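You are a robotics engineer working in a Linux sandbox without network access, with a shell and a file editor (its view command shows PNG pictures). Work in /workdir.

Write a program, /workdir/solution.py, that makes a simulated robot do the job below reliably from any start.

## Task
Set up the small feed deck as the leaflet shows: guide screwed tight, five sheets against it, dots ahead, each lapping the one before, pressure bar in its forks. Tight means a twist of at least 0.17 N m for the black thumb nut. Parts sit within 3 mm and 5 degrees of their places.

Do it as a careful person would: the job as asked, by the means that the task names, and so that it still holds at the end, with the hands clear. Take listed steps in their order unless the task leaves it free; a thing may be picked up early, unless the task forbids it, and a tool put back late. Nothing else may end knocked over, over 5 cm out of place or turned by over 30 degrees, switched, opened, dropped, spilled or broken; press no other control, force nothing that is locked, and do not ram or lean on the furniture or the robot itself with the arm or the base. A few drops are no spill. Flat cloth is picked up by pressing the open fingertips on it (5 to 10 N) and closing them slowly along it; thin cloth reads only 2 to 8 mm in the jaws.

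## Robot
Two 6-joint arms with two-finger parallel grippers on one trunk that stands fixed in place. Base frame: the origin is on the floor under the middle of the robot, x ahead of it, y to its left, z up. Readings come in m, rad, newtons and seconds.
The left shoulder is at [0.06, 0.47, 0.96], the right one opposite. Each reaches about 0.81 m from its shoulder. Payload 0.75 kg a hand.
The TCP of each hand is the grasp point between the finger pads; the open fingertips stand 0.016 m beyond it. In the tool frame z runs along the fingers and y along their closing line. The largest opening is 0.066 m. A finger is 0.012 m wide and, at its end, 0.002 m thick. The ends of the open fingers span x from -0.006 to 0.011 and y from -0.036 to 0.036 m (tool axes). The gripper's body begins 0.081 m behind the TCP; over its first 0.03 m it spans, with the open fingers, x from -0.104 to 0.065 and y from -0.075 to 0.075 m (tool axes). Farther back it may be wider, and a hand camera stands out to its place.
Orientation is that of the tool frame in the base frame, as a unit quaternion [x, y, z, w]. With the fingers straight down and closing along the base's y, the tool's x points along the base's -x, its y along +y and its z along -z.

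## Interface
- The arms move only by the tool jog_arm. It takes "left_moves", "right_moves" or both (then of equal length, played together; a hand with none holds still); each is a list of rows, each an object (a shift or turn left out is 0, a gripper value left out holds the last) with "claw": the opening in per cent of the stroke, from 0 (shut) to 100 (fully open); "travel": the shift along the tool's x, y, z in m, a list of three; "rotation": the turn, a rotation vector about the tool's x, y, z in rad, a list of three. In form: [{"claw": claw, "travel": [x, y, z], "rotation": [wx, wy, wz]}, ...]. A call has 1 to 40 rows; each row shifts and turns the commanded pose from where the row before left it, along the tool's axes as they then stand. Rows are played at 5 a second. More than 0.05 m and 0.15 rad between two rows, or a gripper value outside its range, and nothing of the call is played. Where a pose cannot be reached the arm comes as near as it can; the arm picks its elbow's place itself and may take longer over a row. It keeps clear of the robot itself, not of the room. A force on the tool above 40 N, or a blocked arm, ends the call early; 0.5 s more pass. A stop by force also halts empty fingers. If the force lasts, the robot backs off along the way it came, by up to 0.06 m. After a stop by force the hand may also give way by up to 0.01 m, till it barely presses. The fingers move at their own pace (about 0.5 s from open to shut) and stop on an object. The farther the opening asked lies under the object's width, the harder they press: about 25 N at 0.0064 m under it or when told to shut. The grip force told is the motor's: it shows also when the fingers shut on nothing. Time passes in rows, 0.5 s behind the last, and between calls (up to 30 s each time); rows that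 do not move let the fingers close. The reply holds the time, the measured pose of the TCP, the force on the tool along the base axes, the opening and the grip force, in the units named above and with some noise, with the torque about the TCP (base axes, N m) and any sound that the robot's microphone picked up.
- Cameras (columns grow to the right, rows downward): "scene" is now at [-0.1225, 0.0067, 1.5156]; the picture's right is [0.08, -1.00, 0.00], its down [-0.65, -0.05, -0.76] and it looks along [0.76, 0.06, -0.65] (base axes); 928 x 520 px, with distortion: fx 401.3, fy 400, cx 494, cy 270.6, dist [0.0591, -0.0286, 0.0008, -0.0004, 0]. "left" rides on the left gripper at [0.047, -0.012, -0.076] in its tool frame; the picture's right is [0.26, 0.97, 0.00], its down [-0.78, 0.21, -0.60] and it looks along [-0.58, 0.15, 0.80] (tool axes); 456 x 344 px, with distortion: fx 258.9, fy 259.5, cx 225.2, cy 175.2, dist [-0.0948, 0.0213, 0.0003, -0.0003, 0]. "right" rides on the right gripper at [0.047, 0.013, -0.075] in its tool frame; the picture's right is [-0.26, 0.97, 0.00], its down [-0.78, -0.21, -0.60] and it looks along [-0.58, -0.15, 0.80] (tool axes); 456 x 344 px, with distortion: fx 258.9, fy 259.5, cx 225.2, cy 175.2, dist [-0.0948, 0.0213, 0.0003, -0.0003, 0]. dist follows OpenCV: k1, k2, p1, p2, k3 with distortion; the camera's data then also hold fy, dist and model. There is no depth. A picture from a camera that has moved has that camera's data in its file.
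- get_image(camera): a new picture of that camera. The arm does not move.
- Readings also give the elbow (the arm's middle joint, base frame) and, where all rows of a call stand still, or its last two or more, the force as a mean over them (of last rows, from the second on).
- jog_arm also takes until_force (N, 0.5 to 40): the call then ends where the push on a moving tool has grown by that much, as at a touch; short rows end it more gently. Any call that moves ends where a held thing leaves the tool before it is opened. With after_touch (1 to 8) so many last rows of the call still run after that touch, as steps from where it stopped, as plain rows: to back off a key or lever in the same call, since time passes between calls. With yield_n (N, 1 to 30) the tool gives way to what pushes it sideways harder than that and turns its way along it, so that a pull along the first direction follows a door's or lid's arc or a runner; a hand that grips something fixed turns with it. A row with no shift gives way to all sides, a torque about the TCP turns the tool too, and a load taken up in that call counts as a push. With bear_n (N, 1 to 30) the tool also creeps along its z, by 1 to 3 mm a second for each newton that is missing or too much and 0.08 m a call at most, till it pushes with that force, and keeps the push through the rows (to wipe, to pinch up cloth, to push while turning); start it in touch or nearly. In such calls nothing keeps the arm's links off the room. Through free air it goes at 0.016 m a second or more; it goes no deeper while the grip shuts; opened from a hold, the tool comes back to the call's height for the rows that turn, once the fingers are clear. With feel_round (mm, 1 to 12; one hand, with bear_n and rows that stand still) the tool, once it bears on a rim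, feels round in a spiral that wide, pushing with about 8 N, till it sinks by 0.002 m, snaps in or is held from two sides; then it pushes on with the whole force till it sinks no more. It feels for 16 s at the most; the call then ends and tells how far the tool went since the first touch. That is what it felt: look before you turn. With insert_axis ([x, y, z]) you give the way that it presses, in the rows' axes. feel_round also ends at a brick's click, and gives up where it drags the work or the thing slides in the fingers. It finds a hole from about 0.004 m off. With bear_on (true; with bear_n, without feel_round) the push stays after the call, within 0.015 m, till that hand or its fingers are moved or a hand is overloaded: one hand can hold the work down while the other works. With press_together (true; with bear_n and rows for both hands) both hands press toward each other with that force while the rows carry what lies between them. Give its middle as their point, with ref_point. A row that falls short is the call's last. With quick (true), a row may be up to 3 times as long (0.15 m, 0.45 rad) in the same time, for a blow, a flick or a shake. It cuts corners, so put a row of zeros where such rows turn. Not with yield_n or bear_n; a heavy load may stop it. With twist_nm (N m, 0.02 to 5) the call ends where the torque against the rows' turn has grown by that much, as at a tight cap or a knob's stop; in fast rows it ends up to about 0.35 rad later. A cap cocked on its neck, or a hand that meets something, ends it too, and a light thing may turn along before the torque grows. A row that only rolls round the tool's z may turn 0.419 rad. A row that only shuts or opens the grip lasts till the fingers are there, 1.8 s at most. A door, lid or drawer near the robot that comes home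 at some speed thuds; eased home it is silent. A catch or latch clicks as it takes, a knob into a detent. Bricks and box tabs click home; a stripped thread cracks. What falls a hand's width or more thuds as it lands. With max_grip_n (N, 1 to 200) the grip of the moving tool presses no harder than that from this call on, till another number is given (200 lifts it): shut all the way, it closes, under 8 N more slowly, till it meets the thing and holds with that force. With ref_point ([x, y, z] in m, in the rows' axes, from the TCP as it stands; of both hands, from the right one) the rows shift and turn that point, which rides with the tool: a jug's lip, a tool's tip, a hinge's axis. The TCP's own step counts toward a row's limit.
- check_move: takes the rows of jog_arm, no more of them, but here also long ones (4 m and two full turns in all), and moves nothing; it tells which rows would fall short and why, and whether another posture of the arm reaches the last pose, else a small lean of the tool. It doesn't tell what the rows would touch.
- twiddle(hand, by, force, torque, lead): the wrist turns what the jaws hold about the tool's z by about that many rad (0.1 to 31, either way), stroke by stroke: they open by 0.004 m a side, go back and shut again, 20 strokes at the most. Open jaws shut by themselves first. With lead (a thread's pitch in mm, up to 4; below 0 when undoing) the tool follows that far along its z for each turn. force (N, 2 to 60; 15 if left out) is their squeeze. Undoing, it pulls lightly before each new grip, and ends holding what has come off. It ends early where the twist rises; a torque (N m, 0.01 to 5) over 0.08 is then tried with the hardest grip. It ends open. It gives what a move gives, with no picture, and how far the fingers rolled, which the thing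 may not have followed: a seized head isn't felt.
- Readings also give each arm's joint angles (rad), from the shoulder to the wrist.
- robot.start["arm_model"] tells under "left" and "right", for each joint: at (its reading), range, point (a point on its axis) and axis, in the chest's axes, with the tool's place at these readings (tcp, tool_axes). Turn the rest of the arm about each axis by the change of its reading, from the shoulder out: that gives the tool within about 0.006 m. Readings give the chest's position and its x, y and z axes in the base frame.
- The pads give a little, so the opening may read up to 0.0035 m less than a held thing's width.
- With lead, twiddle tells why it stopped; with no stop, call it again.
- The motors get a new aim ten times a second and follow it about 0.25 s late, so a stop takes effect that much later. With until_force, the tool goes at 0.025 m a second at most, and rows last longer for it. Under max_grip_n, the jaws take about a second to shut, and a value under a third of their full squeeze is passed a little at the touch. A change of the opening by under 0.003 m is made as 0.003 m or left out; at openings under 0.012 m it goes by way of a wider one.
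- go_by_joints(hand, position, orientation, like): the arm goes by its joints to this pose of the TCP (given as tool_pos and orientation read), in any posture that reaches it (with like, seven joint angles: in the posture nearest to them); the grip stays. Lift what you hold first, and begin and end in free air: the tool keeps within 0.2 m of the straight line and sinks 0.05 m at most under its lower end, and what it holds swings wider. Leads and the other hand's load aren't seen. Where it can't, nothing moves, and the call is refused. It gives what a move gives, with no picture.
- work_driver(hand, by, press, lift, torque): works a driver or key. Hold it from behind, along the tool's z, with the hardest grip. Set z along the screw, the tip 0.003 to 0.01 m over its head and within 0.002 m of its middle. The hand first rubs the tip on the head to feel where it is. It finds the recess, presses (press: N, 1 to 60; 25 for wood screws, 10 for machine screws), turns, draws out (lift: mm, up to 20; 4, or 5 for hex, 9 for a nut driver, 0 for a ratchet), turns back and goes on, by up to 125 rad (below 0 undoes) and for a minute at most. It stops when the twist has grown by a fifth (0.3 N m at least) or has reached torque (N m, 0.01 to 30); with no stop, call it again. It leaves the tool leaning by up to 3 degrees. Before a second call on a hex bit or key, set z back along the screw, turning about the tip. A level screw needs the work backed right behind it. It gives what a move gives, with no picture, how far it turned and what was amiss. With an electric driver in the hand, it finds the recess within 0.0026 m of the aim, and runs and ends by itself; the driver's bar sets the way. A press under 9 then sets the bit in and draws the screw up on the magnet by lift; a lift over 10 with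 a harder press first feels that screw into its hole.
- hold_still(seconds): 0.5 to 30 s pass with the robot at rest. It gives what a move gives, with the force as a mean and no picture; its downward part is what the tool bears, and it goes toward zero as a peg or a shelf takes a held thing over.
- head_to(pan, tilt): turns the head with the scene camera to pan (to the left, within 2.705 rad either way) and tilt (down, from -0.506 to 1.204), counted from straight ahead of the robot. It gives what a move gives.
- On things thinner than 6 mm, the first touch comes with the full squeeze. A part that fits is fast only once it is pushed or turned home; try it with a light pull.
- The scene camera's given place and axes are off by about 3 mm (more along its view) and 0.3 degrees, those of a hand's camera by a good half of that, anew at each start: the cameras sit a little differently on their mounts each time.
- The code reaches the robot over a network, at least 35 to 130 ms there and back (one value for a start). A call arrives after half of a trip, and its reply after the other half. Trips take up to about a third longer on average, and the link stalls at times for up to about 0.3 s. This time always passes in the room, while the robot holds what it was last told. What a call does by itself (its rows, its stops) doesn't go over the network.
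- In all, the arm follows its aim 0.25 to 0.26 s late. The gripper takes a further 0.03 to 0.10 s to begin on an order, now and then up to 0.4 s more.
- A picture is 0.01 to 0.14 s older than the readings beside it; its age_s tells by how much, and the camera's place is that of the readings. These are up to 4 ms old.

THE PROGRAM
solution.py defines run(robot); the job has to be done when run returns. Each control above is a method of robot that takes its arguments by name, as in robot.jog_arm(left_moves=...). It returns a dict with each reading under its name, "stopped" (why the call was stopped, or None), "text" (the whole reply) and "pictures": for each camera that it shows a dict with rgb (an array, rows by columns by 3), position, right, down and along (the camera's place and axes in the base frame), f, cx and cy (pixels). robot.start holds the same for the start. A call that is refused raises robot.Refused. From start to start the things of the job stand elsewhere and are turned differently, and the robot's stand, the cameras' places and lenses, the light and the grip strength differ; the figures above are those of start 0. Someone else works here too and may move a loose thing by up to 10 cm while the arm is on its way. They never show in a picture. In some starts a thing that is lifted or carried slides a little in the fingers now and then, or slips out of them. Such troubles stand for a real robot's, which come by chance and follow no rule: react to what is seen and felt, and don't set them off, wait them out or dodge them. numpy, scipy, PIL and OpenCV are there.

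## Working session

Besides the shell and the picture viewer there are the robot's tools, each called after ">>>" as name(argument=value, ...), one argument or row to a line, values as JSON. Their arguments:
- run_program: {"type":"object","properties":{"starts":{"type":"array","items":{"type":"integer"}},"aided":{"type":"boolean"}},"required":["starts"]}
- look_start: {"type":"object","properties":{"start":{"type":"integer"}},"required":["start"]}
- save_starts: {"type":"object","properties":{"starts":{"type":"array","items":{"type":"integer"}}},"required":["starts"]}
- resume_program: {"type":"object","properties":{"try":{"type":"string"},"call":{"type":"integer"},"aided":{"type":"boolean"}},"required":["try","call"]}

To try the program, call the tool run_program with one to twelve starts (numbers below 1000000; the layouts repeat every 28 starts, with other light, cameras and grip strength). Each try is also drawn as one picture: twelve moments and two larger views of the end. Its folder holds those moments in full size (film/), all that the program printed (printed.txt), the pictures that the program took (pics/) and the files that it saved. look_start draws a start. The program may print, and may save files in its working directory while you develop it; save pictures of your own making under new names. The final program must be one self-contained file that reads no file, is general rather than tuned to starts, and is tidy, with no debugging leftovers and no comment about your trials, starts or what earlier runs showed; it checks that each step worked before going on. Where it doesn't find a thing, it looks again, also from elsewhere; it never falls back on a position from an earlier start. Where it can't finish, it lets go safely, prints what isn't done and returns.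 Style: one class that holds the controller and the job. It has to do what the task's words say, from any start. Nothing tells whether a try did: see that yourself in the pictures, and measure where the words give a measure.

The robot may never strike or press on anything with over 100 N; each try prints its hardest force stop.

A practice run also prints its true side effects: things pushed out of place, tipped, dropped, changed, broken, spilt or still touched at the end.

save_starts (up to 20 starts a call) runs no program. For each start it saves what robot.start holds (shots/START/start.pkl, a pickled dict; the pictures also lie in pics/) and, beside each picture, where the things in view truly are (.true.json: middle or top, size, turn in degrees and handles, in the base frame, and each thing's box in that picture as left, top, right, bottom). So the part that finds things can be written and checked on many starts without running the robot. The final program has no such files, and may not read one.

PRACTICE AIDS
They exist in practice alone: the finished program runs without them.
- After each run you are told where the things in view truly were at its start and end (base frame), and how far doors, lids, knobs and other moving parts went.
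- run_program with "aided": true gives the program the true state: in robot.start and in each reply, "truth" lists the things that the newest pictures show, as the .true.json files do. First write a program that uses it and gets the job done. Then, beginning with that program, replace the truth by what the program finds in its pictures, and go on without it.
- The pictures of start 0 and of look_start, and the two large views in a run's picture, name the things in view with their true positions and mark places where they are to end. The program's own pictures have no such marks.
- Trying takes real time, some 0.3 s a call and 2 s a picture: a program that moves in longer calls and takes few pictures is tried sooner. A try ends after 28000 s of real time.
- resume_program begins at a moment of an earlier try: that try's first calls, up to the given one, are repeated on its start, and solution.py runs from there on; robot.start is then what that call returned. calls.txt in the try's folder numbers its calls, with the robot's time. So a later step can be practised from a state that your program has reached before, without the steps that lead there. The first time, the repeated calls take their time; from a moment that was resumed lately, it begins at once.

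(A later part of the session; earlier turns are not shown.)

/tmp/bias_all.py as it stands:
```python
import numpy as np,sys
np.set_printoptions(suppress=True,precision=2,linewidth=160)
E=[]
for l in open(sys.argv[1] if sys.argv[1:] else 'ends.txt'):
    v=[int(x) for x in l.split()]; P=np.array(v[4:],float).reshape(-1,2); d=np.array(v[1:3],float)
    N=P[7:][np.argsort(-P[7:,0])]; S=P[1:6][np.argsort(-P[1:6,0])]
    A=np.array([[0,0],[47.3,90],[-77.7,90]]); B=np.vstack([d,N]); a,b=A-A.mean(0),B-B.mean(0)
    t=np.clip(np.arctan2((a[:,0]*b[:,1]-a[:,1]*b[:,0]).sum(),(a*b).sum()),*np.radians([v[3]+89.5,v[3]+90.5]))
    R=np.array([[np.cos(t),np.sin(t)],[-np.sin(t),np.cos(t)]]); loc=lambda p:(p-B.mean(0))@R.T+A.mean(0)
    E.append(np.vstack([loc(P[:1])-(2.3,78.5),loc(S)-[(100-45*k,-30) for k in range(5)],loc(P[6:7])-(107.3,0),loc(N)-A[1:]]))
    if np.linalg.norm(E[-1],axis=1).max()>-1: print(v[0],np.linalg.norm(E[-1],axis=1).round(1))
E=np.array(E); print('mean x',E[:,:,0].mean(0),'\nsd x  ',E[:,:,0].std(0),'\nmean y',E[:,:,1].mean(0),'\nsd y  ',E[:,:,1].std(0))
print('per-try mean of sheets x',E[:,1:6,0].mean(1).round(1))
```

View /workdir/runs/084_start180/film.png

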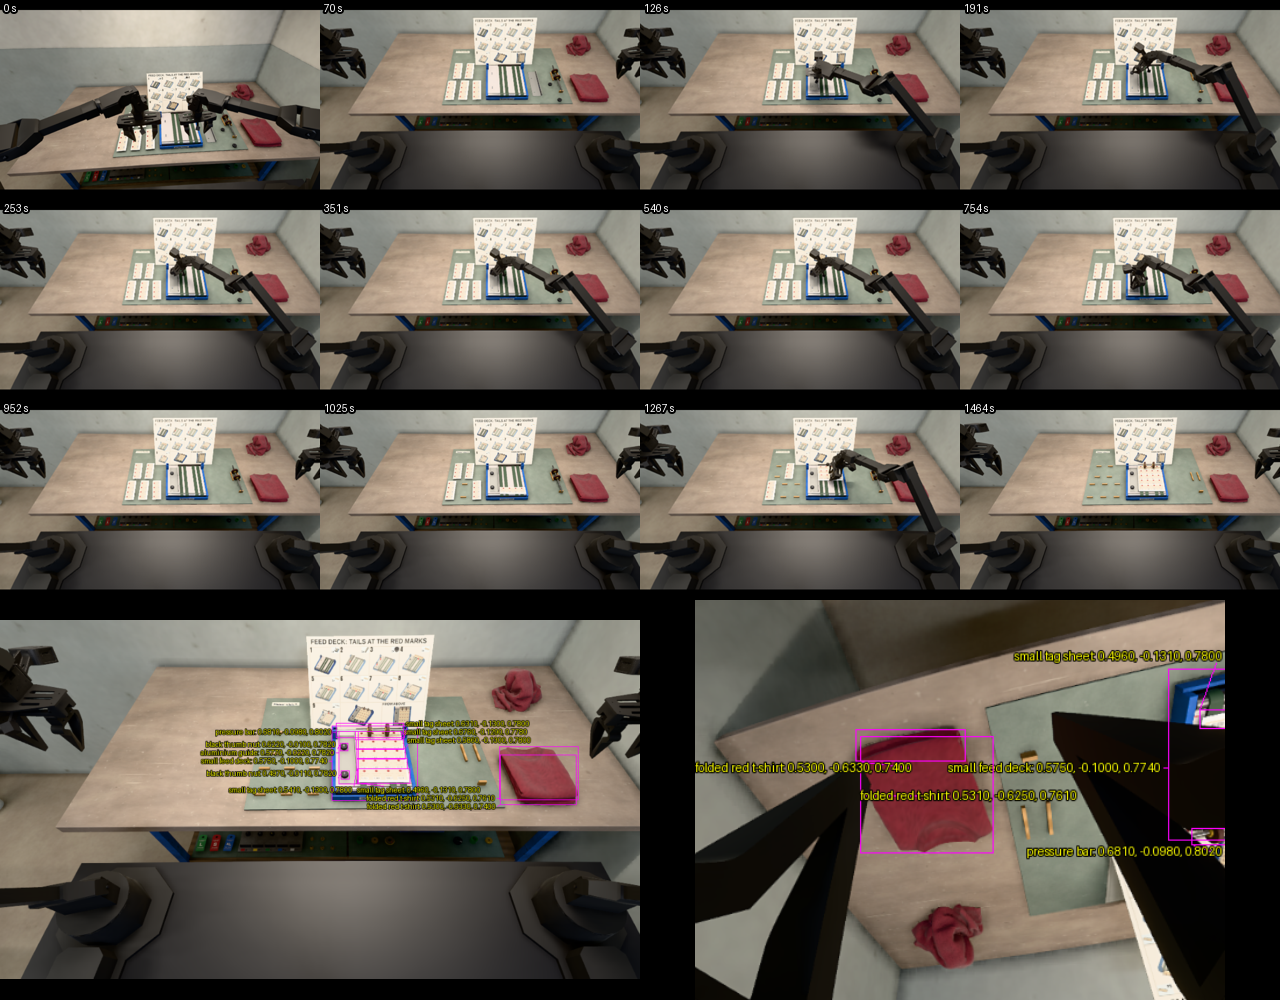

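>>> run_program(
  starts=[184,185,186,187,188,189,190,191,192,193,194,195],
  aided=false,
)

```text
start 184: the program ran to its end; ended at 1084 s after 531 calls; force stops 0; side effects: none; picture: runs/085_start184/film.png
truly, at the start (base frame, m): small feed deck middle [0.493, 0.052, 0.774], turned -89.0 degrees; aluminium guide middle [0.493, -0.143, 0.746], turned -89.0 degrees; small tag sheet middle [0.423, 0.24, 0.746], turned 3.0 degrees; small tag sheet middle [0.421, 0.324, 0.746], turned 0.0 degrees; small tag sheet middle [0.419, 0.408, 0.746], turned 2.0 degrees; small tag sheet middle [0.602, 0.303, 0.746], turned -1.0 degrees; small tag sheet middle [0.599, 0.386, 0.746], turned 2.0 degrees; pressure bar middle [0.587, -0.296, 0.758], turned -4.0 degrees; black thumb nut middle [0.596, -0.227, 0.743], turned -91.0 degrees; black thumb nut middle [0.644, -0.208, 0.743], turned -27.0 degrees; feed deck board middle [0.598, 0.054, 0.742], turned -89.0 degrees; feed deck leaflet middle [0.774, 0.059, 0.869], turned -89.0 degrees
truly, at the end (base frame, m): small feed deck middle [0.492, 0.052, 0.774], turned -88.0 degrees; aluminium guide middle [0.492, 0.13, 0.782], turned -89.0 degrees; small tag sheet middle [0.547, 0.024, 0.78], turned -89.0 degrees; small tag sheet middle [0.502, 0.023, 0.78], turned -88.0 degrees; small tag sheet middle [0.458, 0.021, 0.78], turned -89.0 degrees; small tag sheet middle [0.591, 0.025, 0.778], turned -88.0 degrees; small tag sheet middle [0.412, 0.021, 0.78], turned -88.0 degrees; pressure bar middle [0.6, 0.055, 0.802], turned -88.0 degrees; black thumb nut middle [0.537, 0.143, 0.782], turned -70.0 degrees; black thumb nut middle [0.412, 0.14, 0.782], turned 30.0 degrees; folded red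 t-shirt middle [0.481, -0.475, 0.761], turned -89.0 degrees; folded red t-shirt middle [0.48, -0.483, 0.74], turned -91.0 degrees
Setback: the guide is not where it should be.
Setback: the sheet slipped out of the fingers.
The feed deck is set up.

start 185: the program ran to its end; ended at 911 s after 414 calls; force stops 0; side effects: none; picture: runs/085_start185/film.png
truly, at the start (base frame, m): small feed deck middle [0.377, 0.0, 0.774], turned -90.0 degrees; aluminium guide middle [0.372, -0.195, 0.746], turned -90.0 degrees; small tag sheet middle [0.312, 0.19, 0.746], turned 2.0 degrees; small tag sheet middle [0.312, 0.274, 0.746], turned -1.0 degrees; small tag sheet middle [0.312, 0.358, 0.746], turned 1.0 degrees; small tag sheet middle [0.492, 0.248, 0.746], turned -2.0 degrees; small tag sheet middle [0.492, 0.332, 0.746], turned 1.0 degrees; pressure bar middle [0.402, -0.349, 0.758], turned 0.0 degrees; black thumb nut middle [0.471, -0.288, 0.743], turned 28.0 degrees; black thumb nut middle [0.518, -0.182, 0.743], turned -121.0 degrees; feed deck board middle [0.482, 0.0, 0.742], turned -90.0 degrees; feed deck leaflet middle [0.658, 0.0, 0.869], turned -90.0 degrees
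truly, at the end (base frame, m): small feed deck middle [0.376, 0.001, 0.774], turned -90.0 degrees; aluminium guide middle [0.378, 0.08, 0.782], turned -90.0 degrees; small tag sheet middle [0.431, -0.029, 0.78], turned -90.0 degrees; small tag sheet middle [0.476, -0.03, 0.778], turned -90.0 degrees; small tag sheet middle [0.342, -0.029, 0.78], turned -90.0 degrees; small tag sheet middle [0.296, -0.029, 0.78], turned -90.0 degrees; small tag sheet middle [0.386, -0.028, 0.78], turned -90.0 degrees; pressure bar middle [0.484, 0.001, 0.802], turned -90.0 degrees; black thumb nut middle [0.423, 0.091, 0.782], turned 81.0 degrees; black thumb nut middle [0.298, 0.091, 0.782], turned -67.0 degrees; folded red t-shirt middle [0.381, -0.525, 0.761], turned -89.0 degrees; folded red t-shirt middle [0.38, -0.533, 0.74], turned -91.0 degrees
The feed deck is set up.

start 186: the program ran to its end; ended at 1214 s after 594 calls; force stops 0; side effects: none; picture: runs/085_start186/film.png
truly, at the start (base frame, m): small feed deck middle [0.493, -0.145, 0.774], turned -90.0 degrees; aluminium guide middle [0.488, -0.34, 0.746], turned -90.0 degrees; small tag sheet middle [0.429, 0.045, 0.746], turned 2.0 degrees; small tag sheet middle [0.429, 0.129, 0.746], turned -1.0 degrees; small tag sheet middle [0.429, 0.213, 0.746], turned 1.0 degrees; small tag sheet middle [0.609, 0.103, 0.746], turned -2.0 degrees; small tag sheet middle [0.609, 0.187, 0.746], turned 1.0 degrees; pressure bar middle [0.556, -0.495, 0.758], turned 179.0 degrees; black thumb nut middle [0.533, -0.425, 0.743], turned 86.0 degrees; black thumb nut middle [0.605, -0.406, 0.743], turned -3.0 degrees; feed deck board middle [0.598, -0.145, 0.742], turned -90.0 degrees
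truly, at the end (base frame, m): small feed deck middle [0.493, -0.145, 0.774], turned -90.0 degrees; aluminium guide middle [0.496, -0.067, 0.782], turned -90.0 degrees; small tag sheet middle [0.592, -0.175, 0.778], turned -90.0 degrees; small tag sheet middle [0.459, -0.175, 0.78], turned -90.0 degrees; small tag sheet middle [0.411, -0.175, 0.78], turned -90.0 degrees; small tag sheet middle [0.503, -0.175, 0.78], turned -90.0 degrees; small tag sheet middle [0.547, -0.175, 0.78], turned -90.0 degrees; pressure bar middle [0.599, -0.146, 0.802], turned -90.0 degrees; black thumb nut middle [0.54, -0.055, 0.782], turned 126.0 degrees; black thumb nut middle [0.415, -0.055, 0.782], turned 106.0 degrees; folded red t-shirt middle [0.481, -0.675, 0.761], turned -89.0 degrees; folded red t-shirt middle [0.48, -0.683, 0.74], turned -91.0 degrees
Setback: the sheet was not between the fingers.
The feed deck is set up.

start 187: the program ran to its end; ended at 974 s after 473 calls; force stops 0; side effects: none; picture: runs/085_start187/film.png
truly, at the start (base frame, m): small feed deck middle [0.427, -0.05, 0.774], turned -90.0 degrees; aluminium guide middle [0.422, -0.245, 0.746], turned -90.0 degrees; small tag sheet middle [0.362, 0.14, 0.746], turned 2.0 degrees; small tag sheet middle [0.362, 0.224, 0.746], turned -1.0 degrees; small tag sheet middle [0.362, 0.308, 0.746], turned 1.0 degrees; small tag sheet middle [0.542, 0.198, 0.746], turned -2.0 degrees; small tag sheet middle [0.542, 0.282, 0.746], turned 1.0 degrees; pressure bar middle [0.452, -0.399, 0.758], turned 0.0 degrees; black thumb nut middle [0.505, -0.334, 0.743], turned -106.0 degrees; black thumb nut middle [0.584, -0.3, 0.743], turned -174.0 degrees; feed deck board middle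 [0.532, -0.05, 0.742], turned -90.0 degrees; feed deck leaflet middle [0.708, -0.05, 0.869], turned -90.0 degrees
truly, at the end (base frame, m): small feed deck middle [0.427, -0.05, 0.774], turned -90.0 degrees; aluminium guide middle [0.428, 0.029, 0.782], turned -89.0 degrees; small tag sheet middle [0.436, -0.08, 0.78], turned -89.0 degrees; small tag sheet middle [0.391, -0.079, 0.78], turned -89.0 degrees; small tag sheet middle [0.346, -0.08, 0.78], turned -90.0 degrees; small tag sheet middle [0.527, -0.079, 0.778], turned -89.0 degrees; small tag sheet middle [0.481, -0.081, 0.78], turned -90.0 degrees; pressure bar middle [0.535, -0.049, 0.802], turned -90.0 degrees; black thumb nut middle [0.349, 0.04, 0.782], turned -97.0 degrees; black thumb nut middle [0.474, 0.04, 0.782], turned -159.0 degrees; folded red t-shirt middle [0.431, -0.575, 0.761], turned -89.0 degrees; folded red t-shirt middle [0.43, -0.583, 0.74], turned -91.0 degrees
The feed deck is set up.

start 188: the program ran to its end; ended at 1192 s after 540 calls; force stops 0; side effects: none; picture: runs/085_start188/film.png
truly, at the start (base frame, m): small feed deck middle [0.441, -0.044, 0.774], turned -91.0 degrees; aluminium guide middle [0.433, -0.239, 0.746], turned -91.0 degrees; small tag sheet middle [0.379, 0.147, 0.746], turned 1.0 degrees; small tag sheet middle [0.38, 0.231, 0.746], turned -2.0 degrees; small tag sheet middle [0.382, 0.315, 0.746], turned 0.0 degrees; small tag sheet middle [0.56, 0.202, 0.746], turned -3.0 degrees; small tag sheet middle [0.561, 0.286, 0.746], turned 0.0 degrees; pressure bar middle [0.46, -0.393, 0.758], turned -1.0 degrees; black thumb nut middle [0.272, -0.354, 0.743], turned 98.0 degrees; black thumb nut middle [0.59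, -0.274, 0.743], turned 54.0 degrees; feed deck board middle [0.546, -0.046, 0.742], turned -91.0 degrees; feed deck leaflet middle [0.722, -0.048, 0.869], turned -91.0 degrees
truly, at the end (base frame, m): small feed deck middle [0.441, -0.044, 0.774], turned -91.0 degrees; aluminium guide middle [0.445, 0.035, 0.782], turned -90.0 degrees; small tag sheet middle [0.45, -0.073, 0.78], turned -91.0 degrees; small tag sheet middle [0.405, -0.073, 0.78], turned -91.0 degrees; small tag sheet middle [0.36, -0.072, 0.78], turned -91.0 degrees; small tag sheet middle [0.54, -0.074, 0.778], turned -91.0 degrees; small tag sheet middle [0.494, -0.074, 0.78], turned -91.0 degrees; pressure bar middle [0.547, -0.046, 0.802], turned -91.0 degrees; black thumb nut middle [0.364, 0.048, 0.782], turned 21.0 degrees; black thumb nut middle [0.489, 0.046, 0.782], turned 73.0 degrees; folded red t-shirt middle [0.431, -0.575, 0.761], turned -89.0 degrees; folded red t-shirt middle [0.43, -0.583, 0.74], turned -91.0 degrees
Setback: the sheet slipped out of the fingers.
Setback: the sheet slipped out of the fingers.
Setback: the sheet slipped out of the fingers.
The feed deck is set up.

start 189: the program ran to its end; ended at 927 s after 452 calls; force stops 0; side effects: none; picture: runs/085_start189/film.png
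truly, at the start (base frame, m): small feed deck middle [0.482, 0.057, 0.774], turned -91.0 degrees; aluminium guide middle [0.474, -0.138, 0.746], turned -91.0 degrees; small tag sheet middle [0.42, 0.248, 0.746], turned 1.0 degrees; small tag sheet middle [0.421, 0.332, 0.746], turned -2.0 degrees; small tag sheet middle [0.422, 0.416, 0.746], turned 0.0 degrees; small tag sheet middle [0.601, 0.303, 0.746], turned -3.0 degrees; small tag sheet middle [0.602, 0.387, 0.746], turned 0.0 degrees; pressure bar middle [0.501, -0.292, 0.758], turned -1.0 degrees; black thumb nut middle [0.638, -0.233, 0.743], turned -155.0 degrees; black thumb nut middle [0.379, -0.228, 0.743], turned -43.0 degrees; feed deck board middle [0.587, 0.056, 0.742], turned -91.0 degrees; feed deck leaflet middle [0.762, 0.053, 0.869], turned -91.0 degrees
truly, at the end (base frame, m): small feed deck middle [0.482, 0.057, 0.774], turned -91.0 degrees; aluminium guide middle [0.485, 0.136, 0.782], turned -91.0 degrees; small tag sheet middle [0.535, 0.027, 0.78], turned -91.0 degrees; small tag sheet middle [0.445, 0.029, 0.78], turned -91.0 degrees; small tag sheet middle [0.491, 0.027, 0.78], turned -91.0 degrees; small tag sheet middle [0.581, 0.026, 0.778], turned -91.0 degrees; small tag sheet middle [0.402, 0.028, 0.78], turned -91.0 degrees; pressure bar middle [0.588, 0.056, 0.803], turned -91.0 degrees; black thumb nut middle [0.405, 0.148, 0.782], turned -99.0 degrees; black thumb nut middle [0.53, 0.146, 0.782], turned 0.0 degrees; folded red t-shirt middle [0.481, -0.475, 0.761], turned -89.0 degrees; folded red t-shirt middle [0.48, -0.483, 0.74], turned -91.0 degrees
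The feed deck is set up.

start 190: the program ran to its end; ended at 957 s after 434 calls; force stops 0; side effects: none; picture: runs/085_start190/film.png
truly, at the start (base frame, m): small feed deck middle [0.451, -0.041, 0.774], turned -92.0 degrees; aluminium guide middle [0.44, -0.236, 0.746], turned -92.0 degrees; small tag sheet middle [0.392, 0.151, 0.746], turned 0.0 degrees; small tag sheet middle [0.394, 0.235, 0.746], turned -3.0 degrees; small tag sheet middle [0.397, 0.319, 0.746], turned -1.0 degrees; small tag sheet middle [0.574, 0.203, 0.746], turned -4.0 degrees; small tag sheet middle [0.576, 0.287, 0.746], turned -1.0 degrees; pressure bar middle [0.465, -0.39, 0.758], turned -2.0 degrees; black thumb nut middle [0.286, -0.342, 0.743], turned 179.0 degrees; black thumb nut middle [0.562, -0.301, 0.743], turned -6.0 degrees; feed deck board middle [0.556, -0.044, 0.742], turned -92.0 degrees
truly, at the end (base frame, m): small feed deck middle [0.451, -0.041, 0.774], turned -92.0 degrees; aluminium guide middle [0.456, 0.038, 0.782], turned -92.0 degrees; small tag sheet middle [0.461, -0.072, 0.78], turned -91.0 degrees; small tag sheet middle [0.415, -0.071, 0.78], turned -92.0 degrees; small tag sheet middle [0.37, -0.068, 0.78], turned -92.0 degrees; small tag sheet middle [0.55, -0.072, 0.778], turned -92.0 degrees; small tag sheet middle [0.505, -0.072, 0.78], turned -92.0 degrees; pressure bar middle [0.558, -0.045, 0.802], turned -92.0 degrees; black thumb nut middle [0.376, 0.051, 0.782], turned 142.0 degrees; black thumb nut middle [0.501, 0.048, 0.782], turned 16.0 degrees; folded red t-shirt middle [0.431, -0.575, 0.761], turned -89.0 degrees; folded red t-shirt middle [0.43, -0.583, 0.74], turned -91.0 degrees
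The feed deck is set up.

start 191: the program ran to its end; ended at 1125 s after 591 calls; force stops 0; side effects: none; picture: runs/085_start191/film.png
truly, at the start (base frame, m): small feed deck middle [0.527, -0.05, 0.774], turned -90.0 degrees; aluminium guide middle [0.522, -0.245, 0.746], turned -90.0 degrees; small tag sheet middle [0.462, 0.14, 0.746], turned 2.0 degrees; small tag sheet middle [0.462, 0.224, 0.746], turned -1.0 degrees; small tag sheet middle [0.462, 0.308, 0.746], turned 1.0 degrees; small tag sheet middle [0.642, 0.198, 0.746], turned -2.0 degrees; small tag sheet middle [0.642, 0.282, 0.746], turned 1.0 degrees; pressure bar middle [0.552, -0.399, 0.758], turned 0.0 degrees; black thumb nut middle [0.369, -0.262, 0.743], turned 38.0 degrees; black thumb nut middle [0.494, -0.328, 0.743], turned 109.0 degrees; feed deck board middle [0.632, -0.05, 0.742], turned -90.0 degrees
truly, at the end (base frame, m): small feed deck middle [0.527, -0.05, 0.774], turned -90.0 degrees; aluminium guide middle [0.529, 0.029, 0.782], turned -89.0 degrees; small tag sheet middle [0.491, -0.08, 0.78], turned -90.0 degrees; small tag sheet middle [0.627, -0.078, 0.778], turned -90.0 degrees; small tag sheet middle [0.446, -0.08, 0.78], turned -90.0 degrees; small tag sheet middle [0.583, -0.08, 0.78], turned -90.0 degrees; small tag sheet middle [0.537, -0.08, 0.78], turned -90.0 degrees; pressure bar middle [0.634, -0.05, 0.802], turned -90.0 degrees; black thumb nut middle [0.449, 0.04, 0.782], turned 21.0 degrees; black thumb nut middle [0.574, 0.04, 0.782], turned 70.0 degrees; folded red t-shirt middle [0.531, -0.575, 0.761], turned -89.0 degrees; folded red t-shirt middle [0.53, -0.583, 0.74], turned -91.0 degrees
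The feed deck is set up.

start 192: the program ran to its end; ended at 1165 s after 470 calls; force stops 0; side effects: none; picture: runs/085_start192/film.png
truly, at the start (base frame, m): small feed deck middle [0.379, -0.001, 0.774], turned -90.0 degrees; aluminium guide middle [0.374, -0.196, 0.746], turned -90.0 degrees; small tag sheet middle [0.314, 0.189, 0.746], turned 2.0 degrees; small tag sheet middle [0.314, 0.273, 0.746], turned -1.0 degrees; small tag sheet middle [0.314, 0.357, 0.746], turned 1.0 degrees; small tag sheet middle [0.494, 0.247, 0.746], turned -2.0 degrees; small tag sheet middle [0.494, 0.331, 0.746], turned 1.0 degrees; pressure bar middle [0.403, -0.35, 0.758], turned 0.0 degrees; black thumb nut middle [0.532, -0.283, 0.743], turned 176.0 degrees; black thumb nut middle [0.247, -0.283, 0.743], turned -115.0 degrees; feed deck board middle [0.484, -0.001, 0.742], turned -90.0 degrees; feed deck leaflet middle [0.66, -0.001, 0.869], turned -90.0 degrees
truly, at the end (base frame, m): small feed deck middle [0.379, 0.0, 0.774], turned -90.0 degrees; aluminium guide middle [0.38, 0.078, 0.782], turned -90.0 degrees; small tag sheet middle [0.298, -0.03, 0.78], turned -90.0 degrees; small tag sheet middle [0.388, -0.03, 0.78], turned -90.0 degrees; small tag sheet middle [0.343, -0.03, 0.78], turned -90.0 degrees; small tag sheet middle [0.433, -0.03, 0.78], turned -90.0 degrees; small tag sheet middle [0.478, -0.03, 0.778], turned -90.0 degrees; pressure bar middle [0.486, 0.0, 0.802], turned -90.0 degrees; black thumb nut middle [0.426, 0.09, 0.782], turned -125.0 degrees; black thumb nut middle [0.301, 0.09, 0.782], turned 135.0 degrees; folded red t-shirt middle [0.381, -0.525, 0.761], turned -89.0 degrees; folded red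 t-shirt middle [0.38, -0.533, 0.74], turned -91.0 degrees
Setback: the guide is not where it should be.
Setback: the nut is no longer under the hand.
Setback: the sheet slipped out of the fingers.
Setback: no hand can take the sheet to its place.
The feed deck is set up.

start 193: the program ran to its end; ended at 925 s after 452 calls; force stops 0; side effects: none; picture: runs/085_start193/film.png
truly, at the start (base frame, m): small feed deck middle [0.377, 0.0, 0.774], turned -90.0 degrees; aluminium guide middle [0.372, -0.195, 0.746], turned -90.0 degrees; small tag sheet middle [0.312, 0.19, 0.746], turned 2.0 degrees; small tag sheet middle [0.312, 0.274, 0.746], turned -1.0 degrees; small tag sheet middle [0.312, 0.358, 0.746], turned 1.0 degrees; small tag sheet middle [0.492, 0.248, 0.746], turned -2.0 degrees; small tag sheet middle [0.492, 0.332, 0.746], turned 1.0 degrees; pressure bar middle [0.402, -0.349, 0.758], turned 0.0 degrees; black thumb nut middle [0.229, -0.252, 0.743], turned -58.0 degrees; black thumb nut middle [0.533, -0.172, 0.743], turned -69.0 degrees; feed deck board middle [0.482, 0.0, 0.742], turned -90.0 degrees; feed deck leaflet middle [0.658, 0.0, 0.869], turned -90.0 degrees
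truly, at the end (base frame, m): small feed deck middle [0.377, 0.0, 0.774], turned -90.0 degrees; aluminium guide middle [0.379, 0.078, 0.782], turned -90.0 degrees; small tag sheet middle [0.386, -0.03, 0.78], turned -90.0 degrees; small tag sheet middle [0.477, -0.03, 0.778], turned -90.0 degrees; small tag sheet middle [0.34, -0.029, 0.78], turned -90.0 degrees; small tag sheet middle [0.431, -0.03, 0.78], turned -90.0 degrees; small tag sheet middle [0.296, -0.029, 0.78], turned -90.0 degrees; pressure bar middle [0.483, -0.001, 0.802], turned -90.0 degrees; black thumb nut middle [0.299, 0.09, 0.782], turned -32.0 degrees; black thumb nut middle [0.424, 0.09, 0.782], turned -64.0 degrees; folded red t-shirt middle [0.381, -0.525, 0.761], turned -89.0 degrees; folded red t-shirt middle [0.38, -0.533, 0.74], turned -91.0 degrees
Setback: the guide is held up on its way down.
Setback: the nut is no longer under the hand.
The feed deck is set up.

start 194: the program ran to its end; ended at 1043 s after 491 calls; force stops 0; side effects: none; picture: runs/085_start194/film.png
truly, at the start (base frame, m): small feed deck middle [0.427, 0.0, 0.774], turned -90.0 degrees; aluminium guide middle [0.42, -0.172, 0.746], turned -90.0 degrees; small tag sheet middle [0.362, 0.19, 0.746], turned 2.0 degrees; small tag sheet middle [0.362, 0.274, 0.746], turned -1.0 degrees; small tag sheet middle [0.362, 0.358, 0.746], turned 1.0 degrees; small tag sheet middle [0.542, 0.248, 0.746], turned -2.0 degrees; small tag sheet middle [0.542, 0.332, 0.746], turned 1.0 degrees; pressure bar middle [0.452, -0.349, 0.758], turned 0.0 degrees; black thumb nut middle [0.588, -0.288, 0.743], turned -174.0 degrees; black thumb nut middle [0.418, -0.266, 0.743], turned -45.0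 degrees; feed deck board middle [0.532, 0.0, 0.742], turned -90.0 degrees; feed deck leaflet middle [0.708, 0.0, 0.869], turned -90.0 degrees
truly, at the end (base frame, m): small feed deck middle [0.426, 0.001, 0.774], turned -90.0 degrees; aluminium guide middle [0.428, 0.079, 0.782], turned -90.0 degrees; small tag sheet middle [0.435, -0.029, 0.78], turned -90.0 degrees; small tag sheet middle [0.483, -0.03, 0.78], turned -90.0 degrees; small tag sheet middle [0.391, -0.03, 0.78], turned -90.0 degrees; small tag sheet middle [0.526, -0.03, 0.778], turned -91.0 degrees; small tag sheet middle [0.346, -0.03, 0.78], turned -90.0 degrees; pressure bar middle [0.534, -0.001, 0.802], turned -90.0 degrees; black thumb nut middle [0.473, 0.091, 0.782], turned -119.0 degrees; black thumb nut middle [0.348, 0.09, 0.782], turned -9.0 degrees; folded red t-shirt middle [0.431, -0.525, 0.761], turned -89.0 degrees; folded red t-shirt middle [0.43, -0.533, 0.74], turned -91.0 degrees
Setback: the sheet does not lie at its place.
Setback: the sheet slipped out of the fingers.
Setback: the sheet slipped out of the fingers.
The feed deck is set up.

start 195: the program ran to its end; ended at 1416 s after 693 calls; force stops 0; side effects: none; picture: runs/085_start195/film.png
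truly, at the start (base frame, m): small feed deck middle [0.475, -0.095, 0.774], turned -90.0 degrees; aluminium guide middle [0.47, -0.29, 0.746], turned -90.0 degrees; small tag sheet middle [0.41, 0.095, 0.746], turned 2.0 degrees; small tag sheet middle [0.41, 0.179, 0.746], turned -1.0 degrees; small tag sheet middle [0.41, 0.263, 0.746], turned 1.0 degrees; small tag sheet middle [0.59, 0.153, 0.746], turned -2.0 degrees; small tag sheet middle [0.59, 0.237, 0.746], turned 1.0 degrees; pressure bar middle [0.499, -0.444, 0.758], turned 0.0 degrees; black thumb nut middle [0.361, -0.344, 0.743], turned -10.0 degrees; black thumb nut middle [0.525, -0.361, 0.743], turned -149.0 degrees; feed deck board middle [0.58, -0.095, 0.742], turned -90.0 degrees
truly, at the end (base frame, m): small feed deck middle [0.475, -0.095, 0.774], turned -90.0 degrees; aluminium guide middle [0.477, -0.017, 0.782], turned -90.0 degrees; small tag sheet middle [0.44, -0.126, 0.78], turned -90.0 degrees; small tag sheet middle [0.574, -0.125, 0.778], turned -91.0 degrees; small tag sheet middle [0.395, -0.125, 0.78], turned -90.0 degrees; small tag sheet middle [0.484, -0.125, 0.78], turned -90.0 degrees; small tag sheet middle [0.529, -0.125, 0.78], turned -90.0 degrees; pressure bar middle [0.581, -0.095, 0.802], turned -90.0 degrees; black thumb nut middle [0.397, -0.005, 0.782], turned -118.0 degrees; black thumb nut middle [0.522, -0.005, 0.782], turned -94.0 degrees; folded red t-shirt middle [0.481, -0.625, 0.761], turned -89.0 degrees; folded red t-shirt middle [0.48, -0.633, 0.74], turned -91.0 degrees
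Setback: the nut is not to be seen at its place.
Setback: the nut is not where it should be.
Setback: the nut is not to be seen at its place.
The feed deck is set up.
```

```bash
cd /workdir && cat > ends85.txt <<'E'
184 492 52 -88 492 130 547 24 502 23 458 21 591 25 412 21 600 55 537 143 412 140
185 376 1 -90 378 80 431 -29 476 -30 342 -29 296 -29 386 -28 484 1 423 91 298 91
186 493 -145 -90 496 -67 592 -175 459 -175 411 -175 503 -175 547 -175 599 -146 540 -55 415 -55
187 427 -50 -90 428 29 436 -80 391 -79 346 -80 527 -79 481 -81 535 -49 349 40 474 40
188 441 -44 -91 445 35 450 -73 405 -73 360 -72 540 -74 494 -74 547 -46 364 48 489 46
189 482 57 -91 485 136 535 27 445 29 491 27 581 26 402 28 588 56 405 148 530 146
190 451 -41 -92 456 38 461 -72 415 -71 370 -68 550 -72 505 -72 558 -45 376 51 501 48
191 527 -50 -90 529 29 491 -80 627 -78 446 -80 583 -80 537 -80 634 -50 449 40 574 40
192 379 0 -90 380 78 298 -30 388 -30 343 -30 433 -30 478 -30 486 0 426 90 301 90
193 377 0 -90 379 78 386 -30 477 -30 340 -29 431 -30 296 -29 483 -1 299 90 424 90
194 426 1 -90 428 79 435 -29 483 -30 391 -30 526 -30 346 -30 534 -1 473 91 348 90
195 475 -95 -90 477 -17 440 -126 574 -125 395 -125 484 -125 529 -125 581 -95 397 -5 522 -5
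E
python3 /tmp/bias_all.py ends85.txt; cat ends85.txt >> ends.txt; cat runs/085_start195/printed.txt; ls runs/085_start195/pics | wc -l
```

```text
184 [0.6 1.8 1.  1.1 0.2 1.4 0.7 0.2 0.1]
185 [0.5 1.2 0.1 1.  1.1 0.1 0.8 0.1 0.1]
186 [1.1 0.9 0.9 0.1 1.1 1.9 1.7 0.1 0.1]
187 [1.2 0.9 1.4 0.9 1.4 0.9 1.2 0.1 0.1]
188 [1.  0.8 1.3 0.7 0.3 0.5 1.5 0.2 0.5]
189 [0.7 0.5 1.6 0.4 2.2 0.7 1.1 0.3 0.2]
190 [0.7 1.6 0.5 1.  1.1 0.9 1.3 0.2 0.1]
191 [0.5 1.9 1.1 0.1 0.9 0.9 0.2 0.1 0.1]
192 [1.2 0.9 0.9 0.9 0.9 0.9 0.2 0.1 0.1]
193 [0.5 0.2 0.9 0.9 2.2 1.4 1.7 0.1 0.1]
194 [0.2 1.4 2.  1.4 0.6 0.4 2.5 0.1 0.2]
195 [0.5 0.9 0.9 0.9 1.  0.1 1.2 0.1 0.1]
mean x [-0.03 -0.47 -0.47 -0.47 -0.39 -0.56 -0.29 -0.04 -0.05] 
sd x   [0.61 0.55 0.89 0.57 0.87 0.63 0.79 0.08 0.07] 
mean y [-0.01  0.23 -0.06  0.15  0.11  0.32 -0.52 -0.06  0.08] 
sd y   [0.48 0.92 0.54 0.45 0.77 0.42 0.88 0.11 0.15]
per-try mean of sheets x [-0.8  0.3 -0.5 -0.7 -0.5 -0.5 -0.2 -0.1 -0.9 -0.9 -0.2 -0.5]
Setback: the nut is not to be seen at its place.
Setback: the nut is not where it should be.
Setback: the nut is not to be seen at its place.
The feed deck is set up.
252
```

View /workdir/runs/085_start195/film.png

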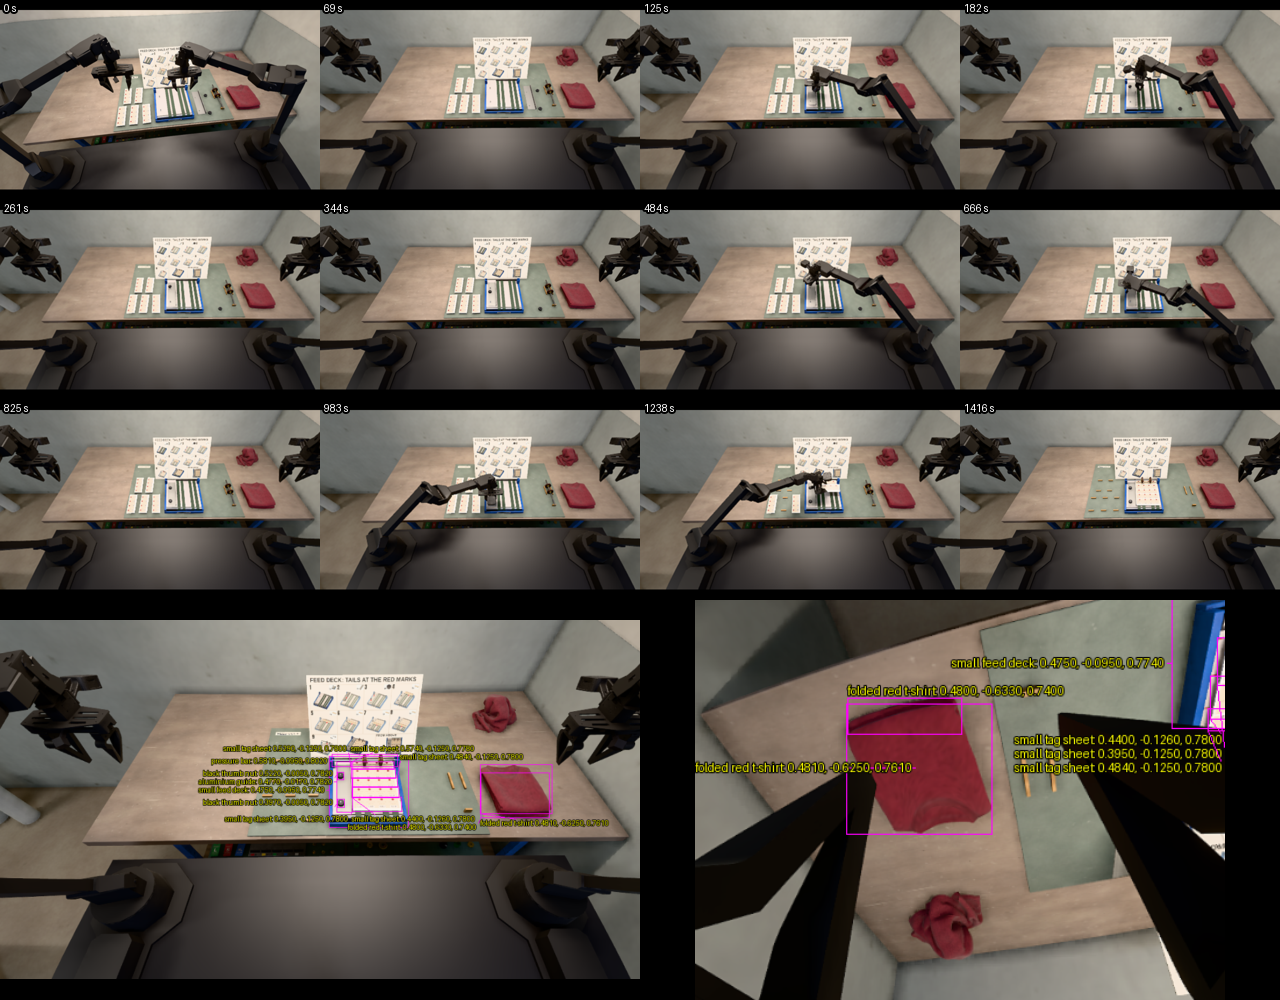

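```bash
cd /workdir && cat mont.py callof.py; head -5 runs/085_start195/calls.txt; grep -n "head_to" runs/085_start195/calls.txt | cut -c1-100 | head -40; ls runs/085_start195/pics | grep png | tr '\n' ' '
```

```text
import sys,cv2,numpy as np,glob
run=sys.argv[1]; cols=int(sys.argv[2]); ims=[]
for a in sys.argv[3:]:
    crop=None
    if ':' in a: a,c=a.split(':'); crop=[int(x) for x in c.split(',')]
    f=glob.glob('runs/%s/pics/%s_*.png'%(run,a.zfill(3)))[0]
    im=cv2.imread(f)
    if crop: im=im[crop[1]:crop[3],crop[0]:crop[2]]
    im=cv2.resize(im,(456,344),interpolation=cv2.INTER_CUBIC)
    cv2.putText(im,f.split('/')[-1][:-4],(4,16),0,0.5,(0,255,255),1); ims.append(im)
while len(ims)%cols: ims.append(np.zeros_like(ims[0]))
cv2.imwrite('v/m.png',np.vstack([np.hstack(ims[i:i+cols]) for i in range(0,len(ims),cols)]))
import sys,glob
run=sys.argv[1]
pics=[p.split('/')[-1] for p in sorted(glob.glob('runs/%s/pics/*.png'%run)) if '/000_' not in p]
calls=[l.split()[0] for l in open('runs/%s/calls.txt'%run) if 'get_image' in l]
for a in sys.argv[2:]:
    print(a,[c for p,c in zip(pics,calls) if p.startswith(a.zfill(3))])
1 0.8 s jog_arm
2 1.6 s go_by_joints
3 5.0 s jog_arm
4 5.8 s jog_arm
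5 6.6 s go_by_joints
7:7 11.5 s head_to
103:103 192.2 s head_to
105:105 196.3 s head_to
125:125 273.0 s head_to
127:127 277.7 s head_to
165:165 343.9 s head_to
167:167 347.7 s head_to
193:193 403.3 s head_to
220:220 456.4 s head_to
000_left.png 000_right.png 000_scene.png 010_scene.png 014_left.png 017_left.png 021_left.png 024_left.png 030_right.png 033_right.png 037_right.png 040_right.png 043_right.png 046_right.png 048_right.png 055_right.png 083_right.png 085_right.png 088_right.png 090_right.png 098_right.png 100_right.png 115_right.png 118_right.png 120_right.png 124_scene.png 126_scene.png 129_left.png 131_left.png 133_left.png 136_left.png 138_left.png 140_left.png 142_left.png 146_right.png 149_scene.png 151_scene.png 153_left.png 156_left.png 158_left.png 160_left.png 164_right.png 166_right.png 168_right.png 173_right.png 175_right.png 185_right.png 187_right.png 189_right.png 192_scene.png 194_scene.png 196_left.png 200_right.png 202_right.png 204_right.png 209_right.png 222_scene.png 224_right.png 227_right.png 231_right.png 233_right.png 238_right.png 251_scene.png 253_right.png 255_right.png 257_right.png 259_right.png 266_right.png 268_right.png 283_right.png 285_right.png 426_right.png 428_right.png 430_right.png 432_right.png 438_right.png 440_right.png 451_right.png 455_left.png 528_left.png 530_left.png 532_left.png 534_left.png 540_left.png 552_right.png 555_right.png 557_right.png 562_right.png 568_right.png 580_right.png 584_left.png 587_left.png 589_left.png 594_left.png 601_left.png 608_right.png 611_left.png 614_left.png 616_left.png 622_left.png 628_left.png 640_right.png 643_left.png 646_left.png 648_left.png 653_left.png 660_left.png 669_right.png 672_left.png 674_left.png 676_left.png 681_left.png 687_left.png 696_right.png 698_right.png 702_right.png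 704_right.png 712_right.png 717_right.png 730_right.png 732_right.png 734_right.png 736_right.png 738_right.png 740_right.png 742_right.png 
```

```bash
cd /workdir && python3 mont.py 085_start195 4 98 100 115 118 120 129 146 164 166 168 173 175 185 187 189 200 && cp v/m.png v/m1.png && python3 mont.py 085_start195 4 202 204 209 224 227 231 233 238 253 255 257 259 266 268 283 285
```

```text
(no output)
```

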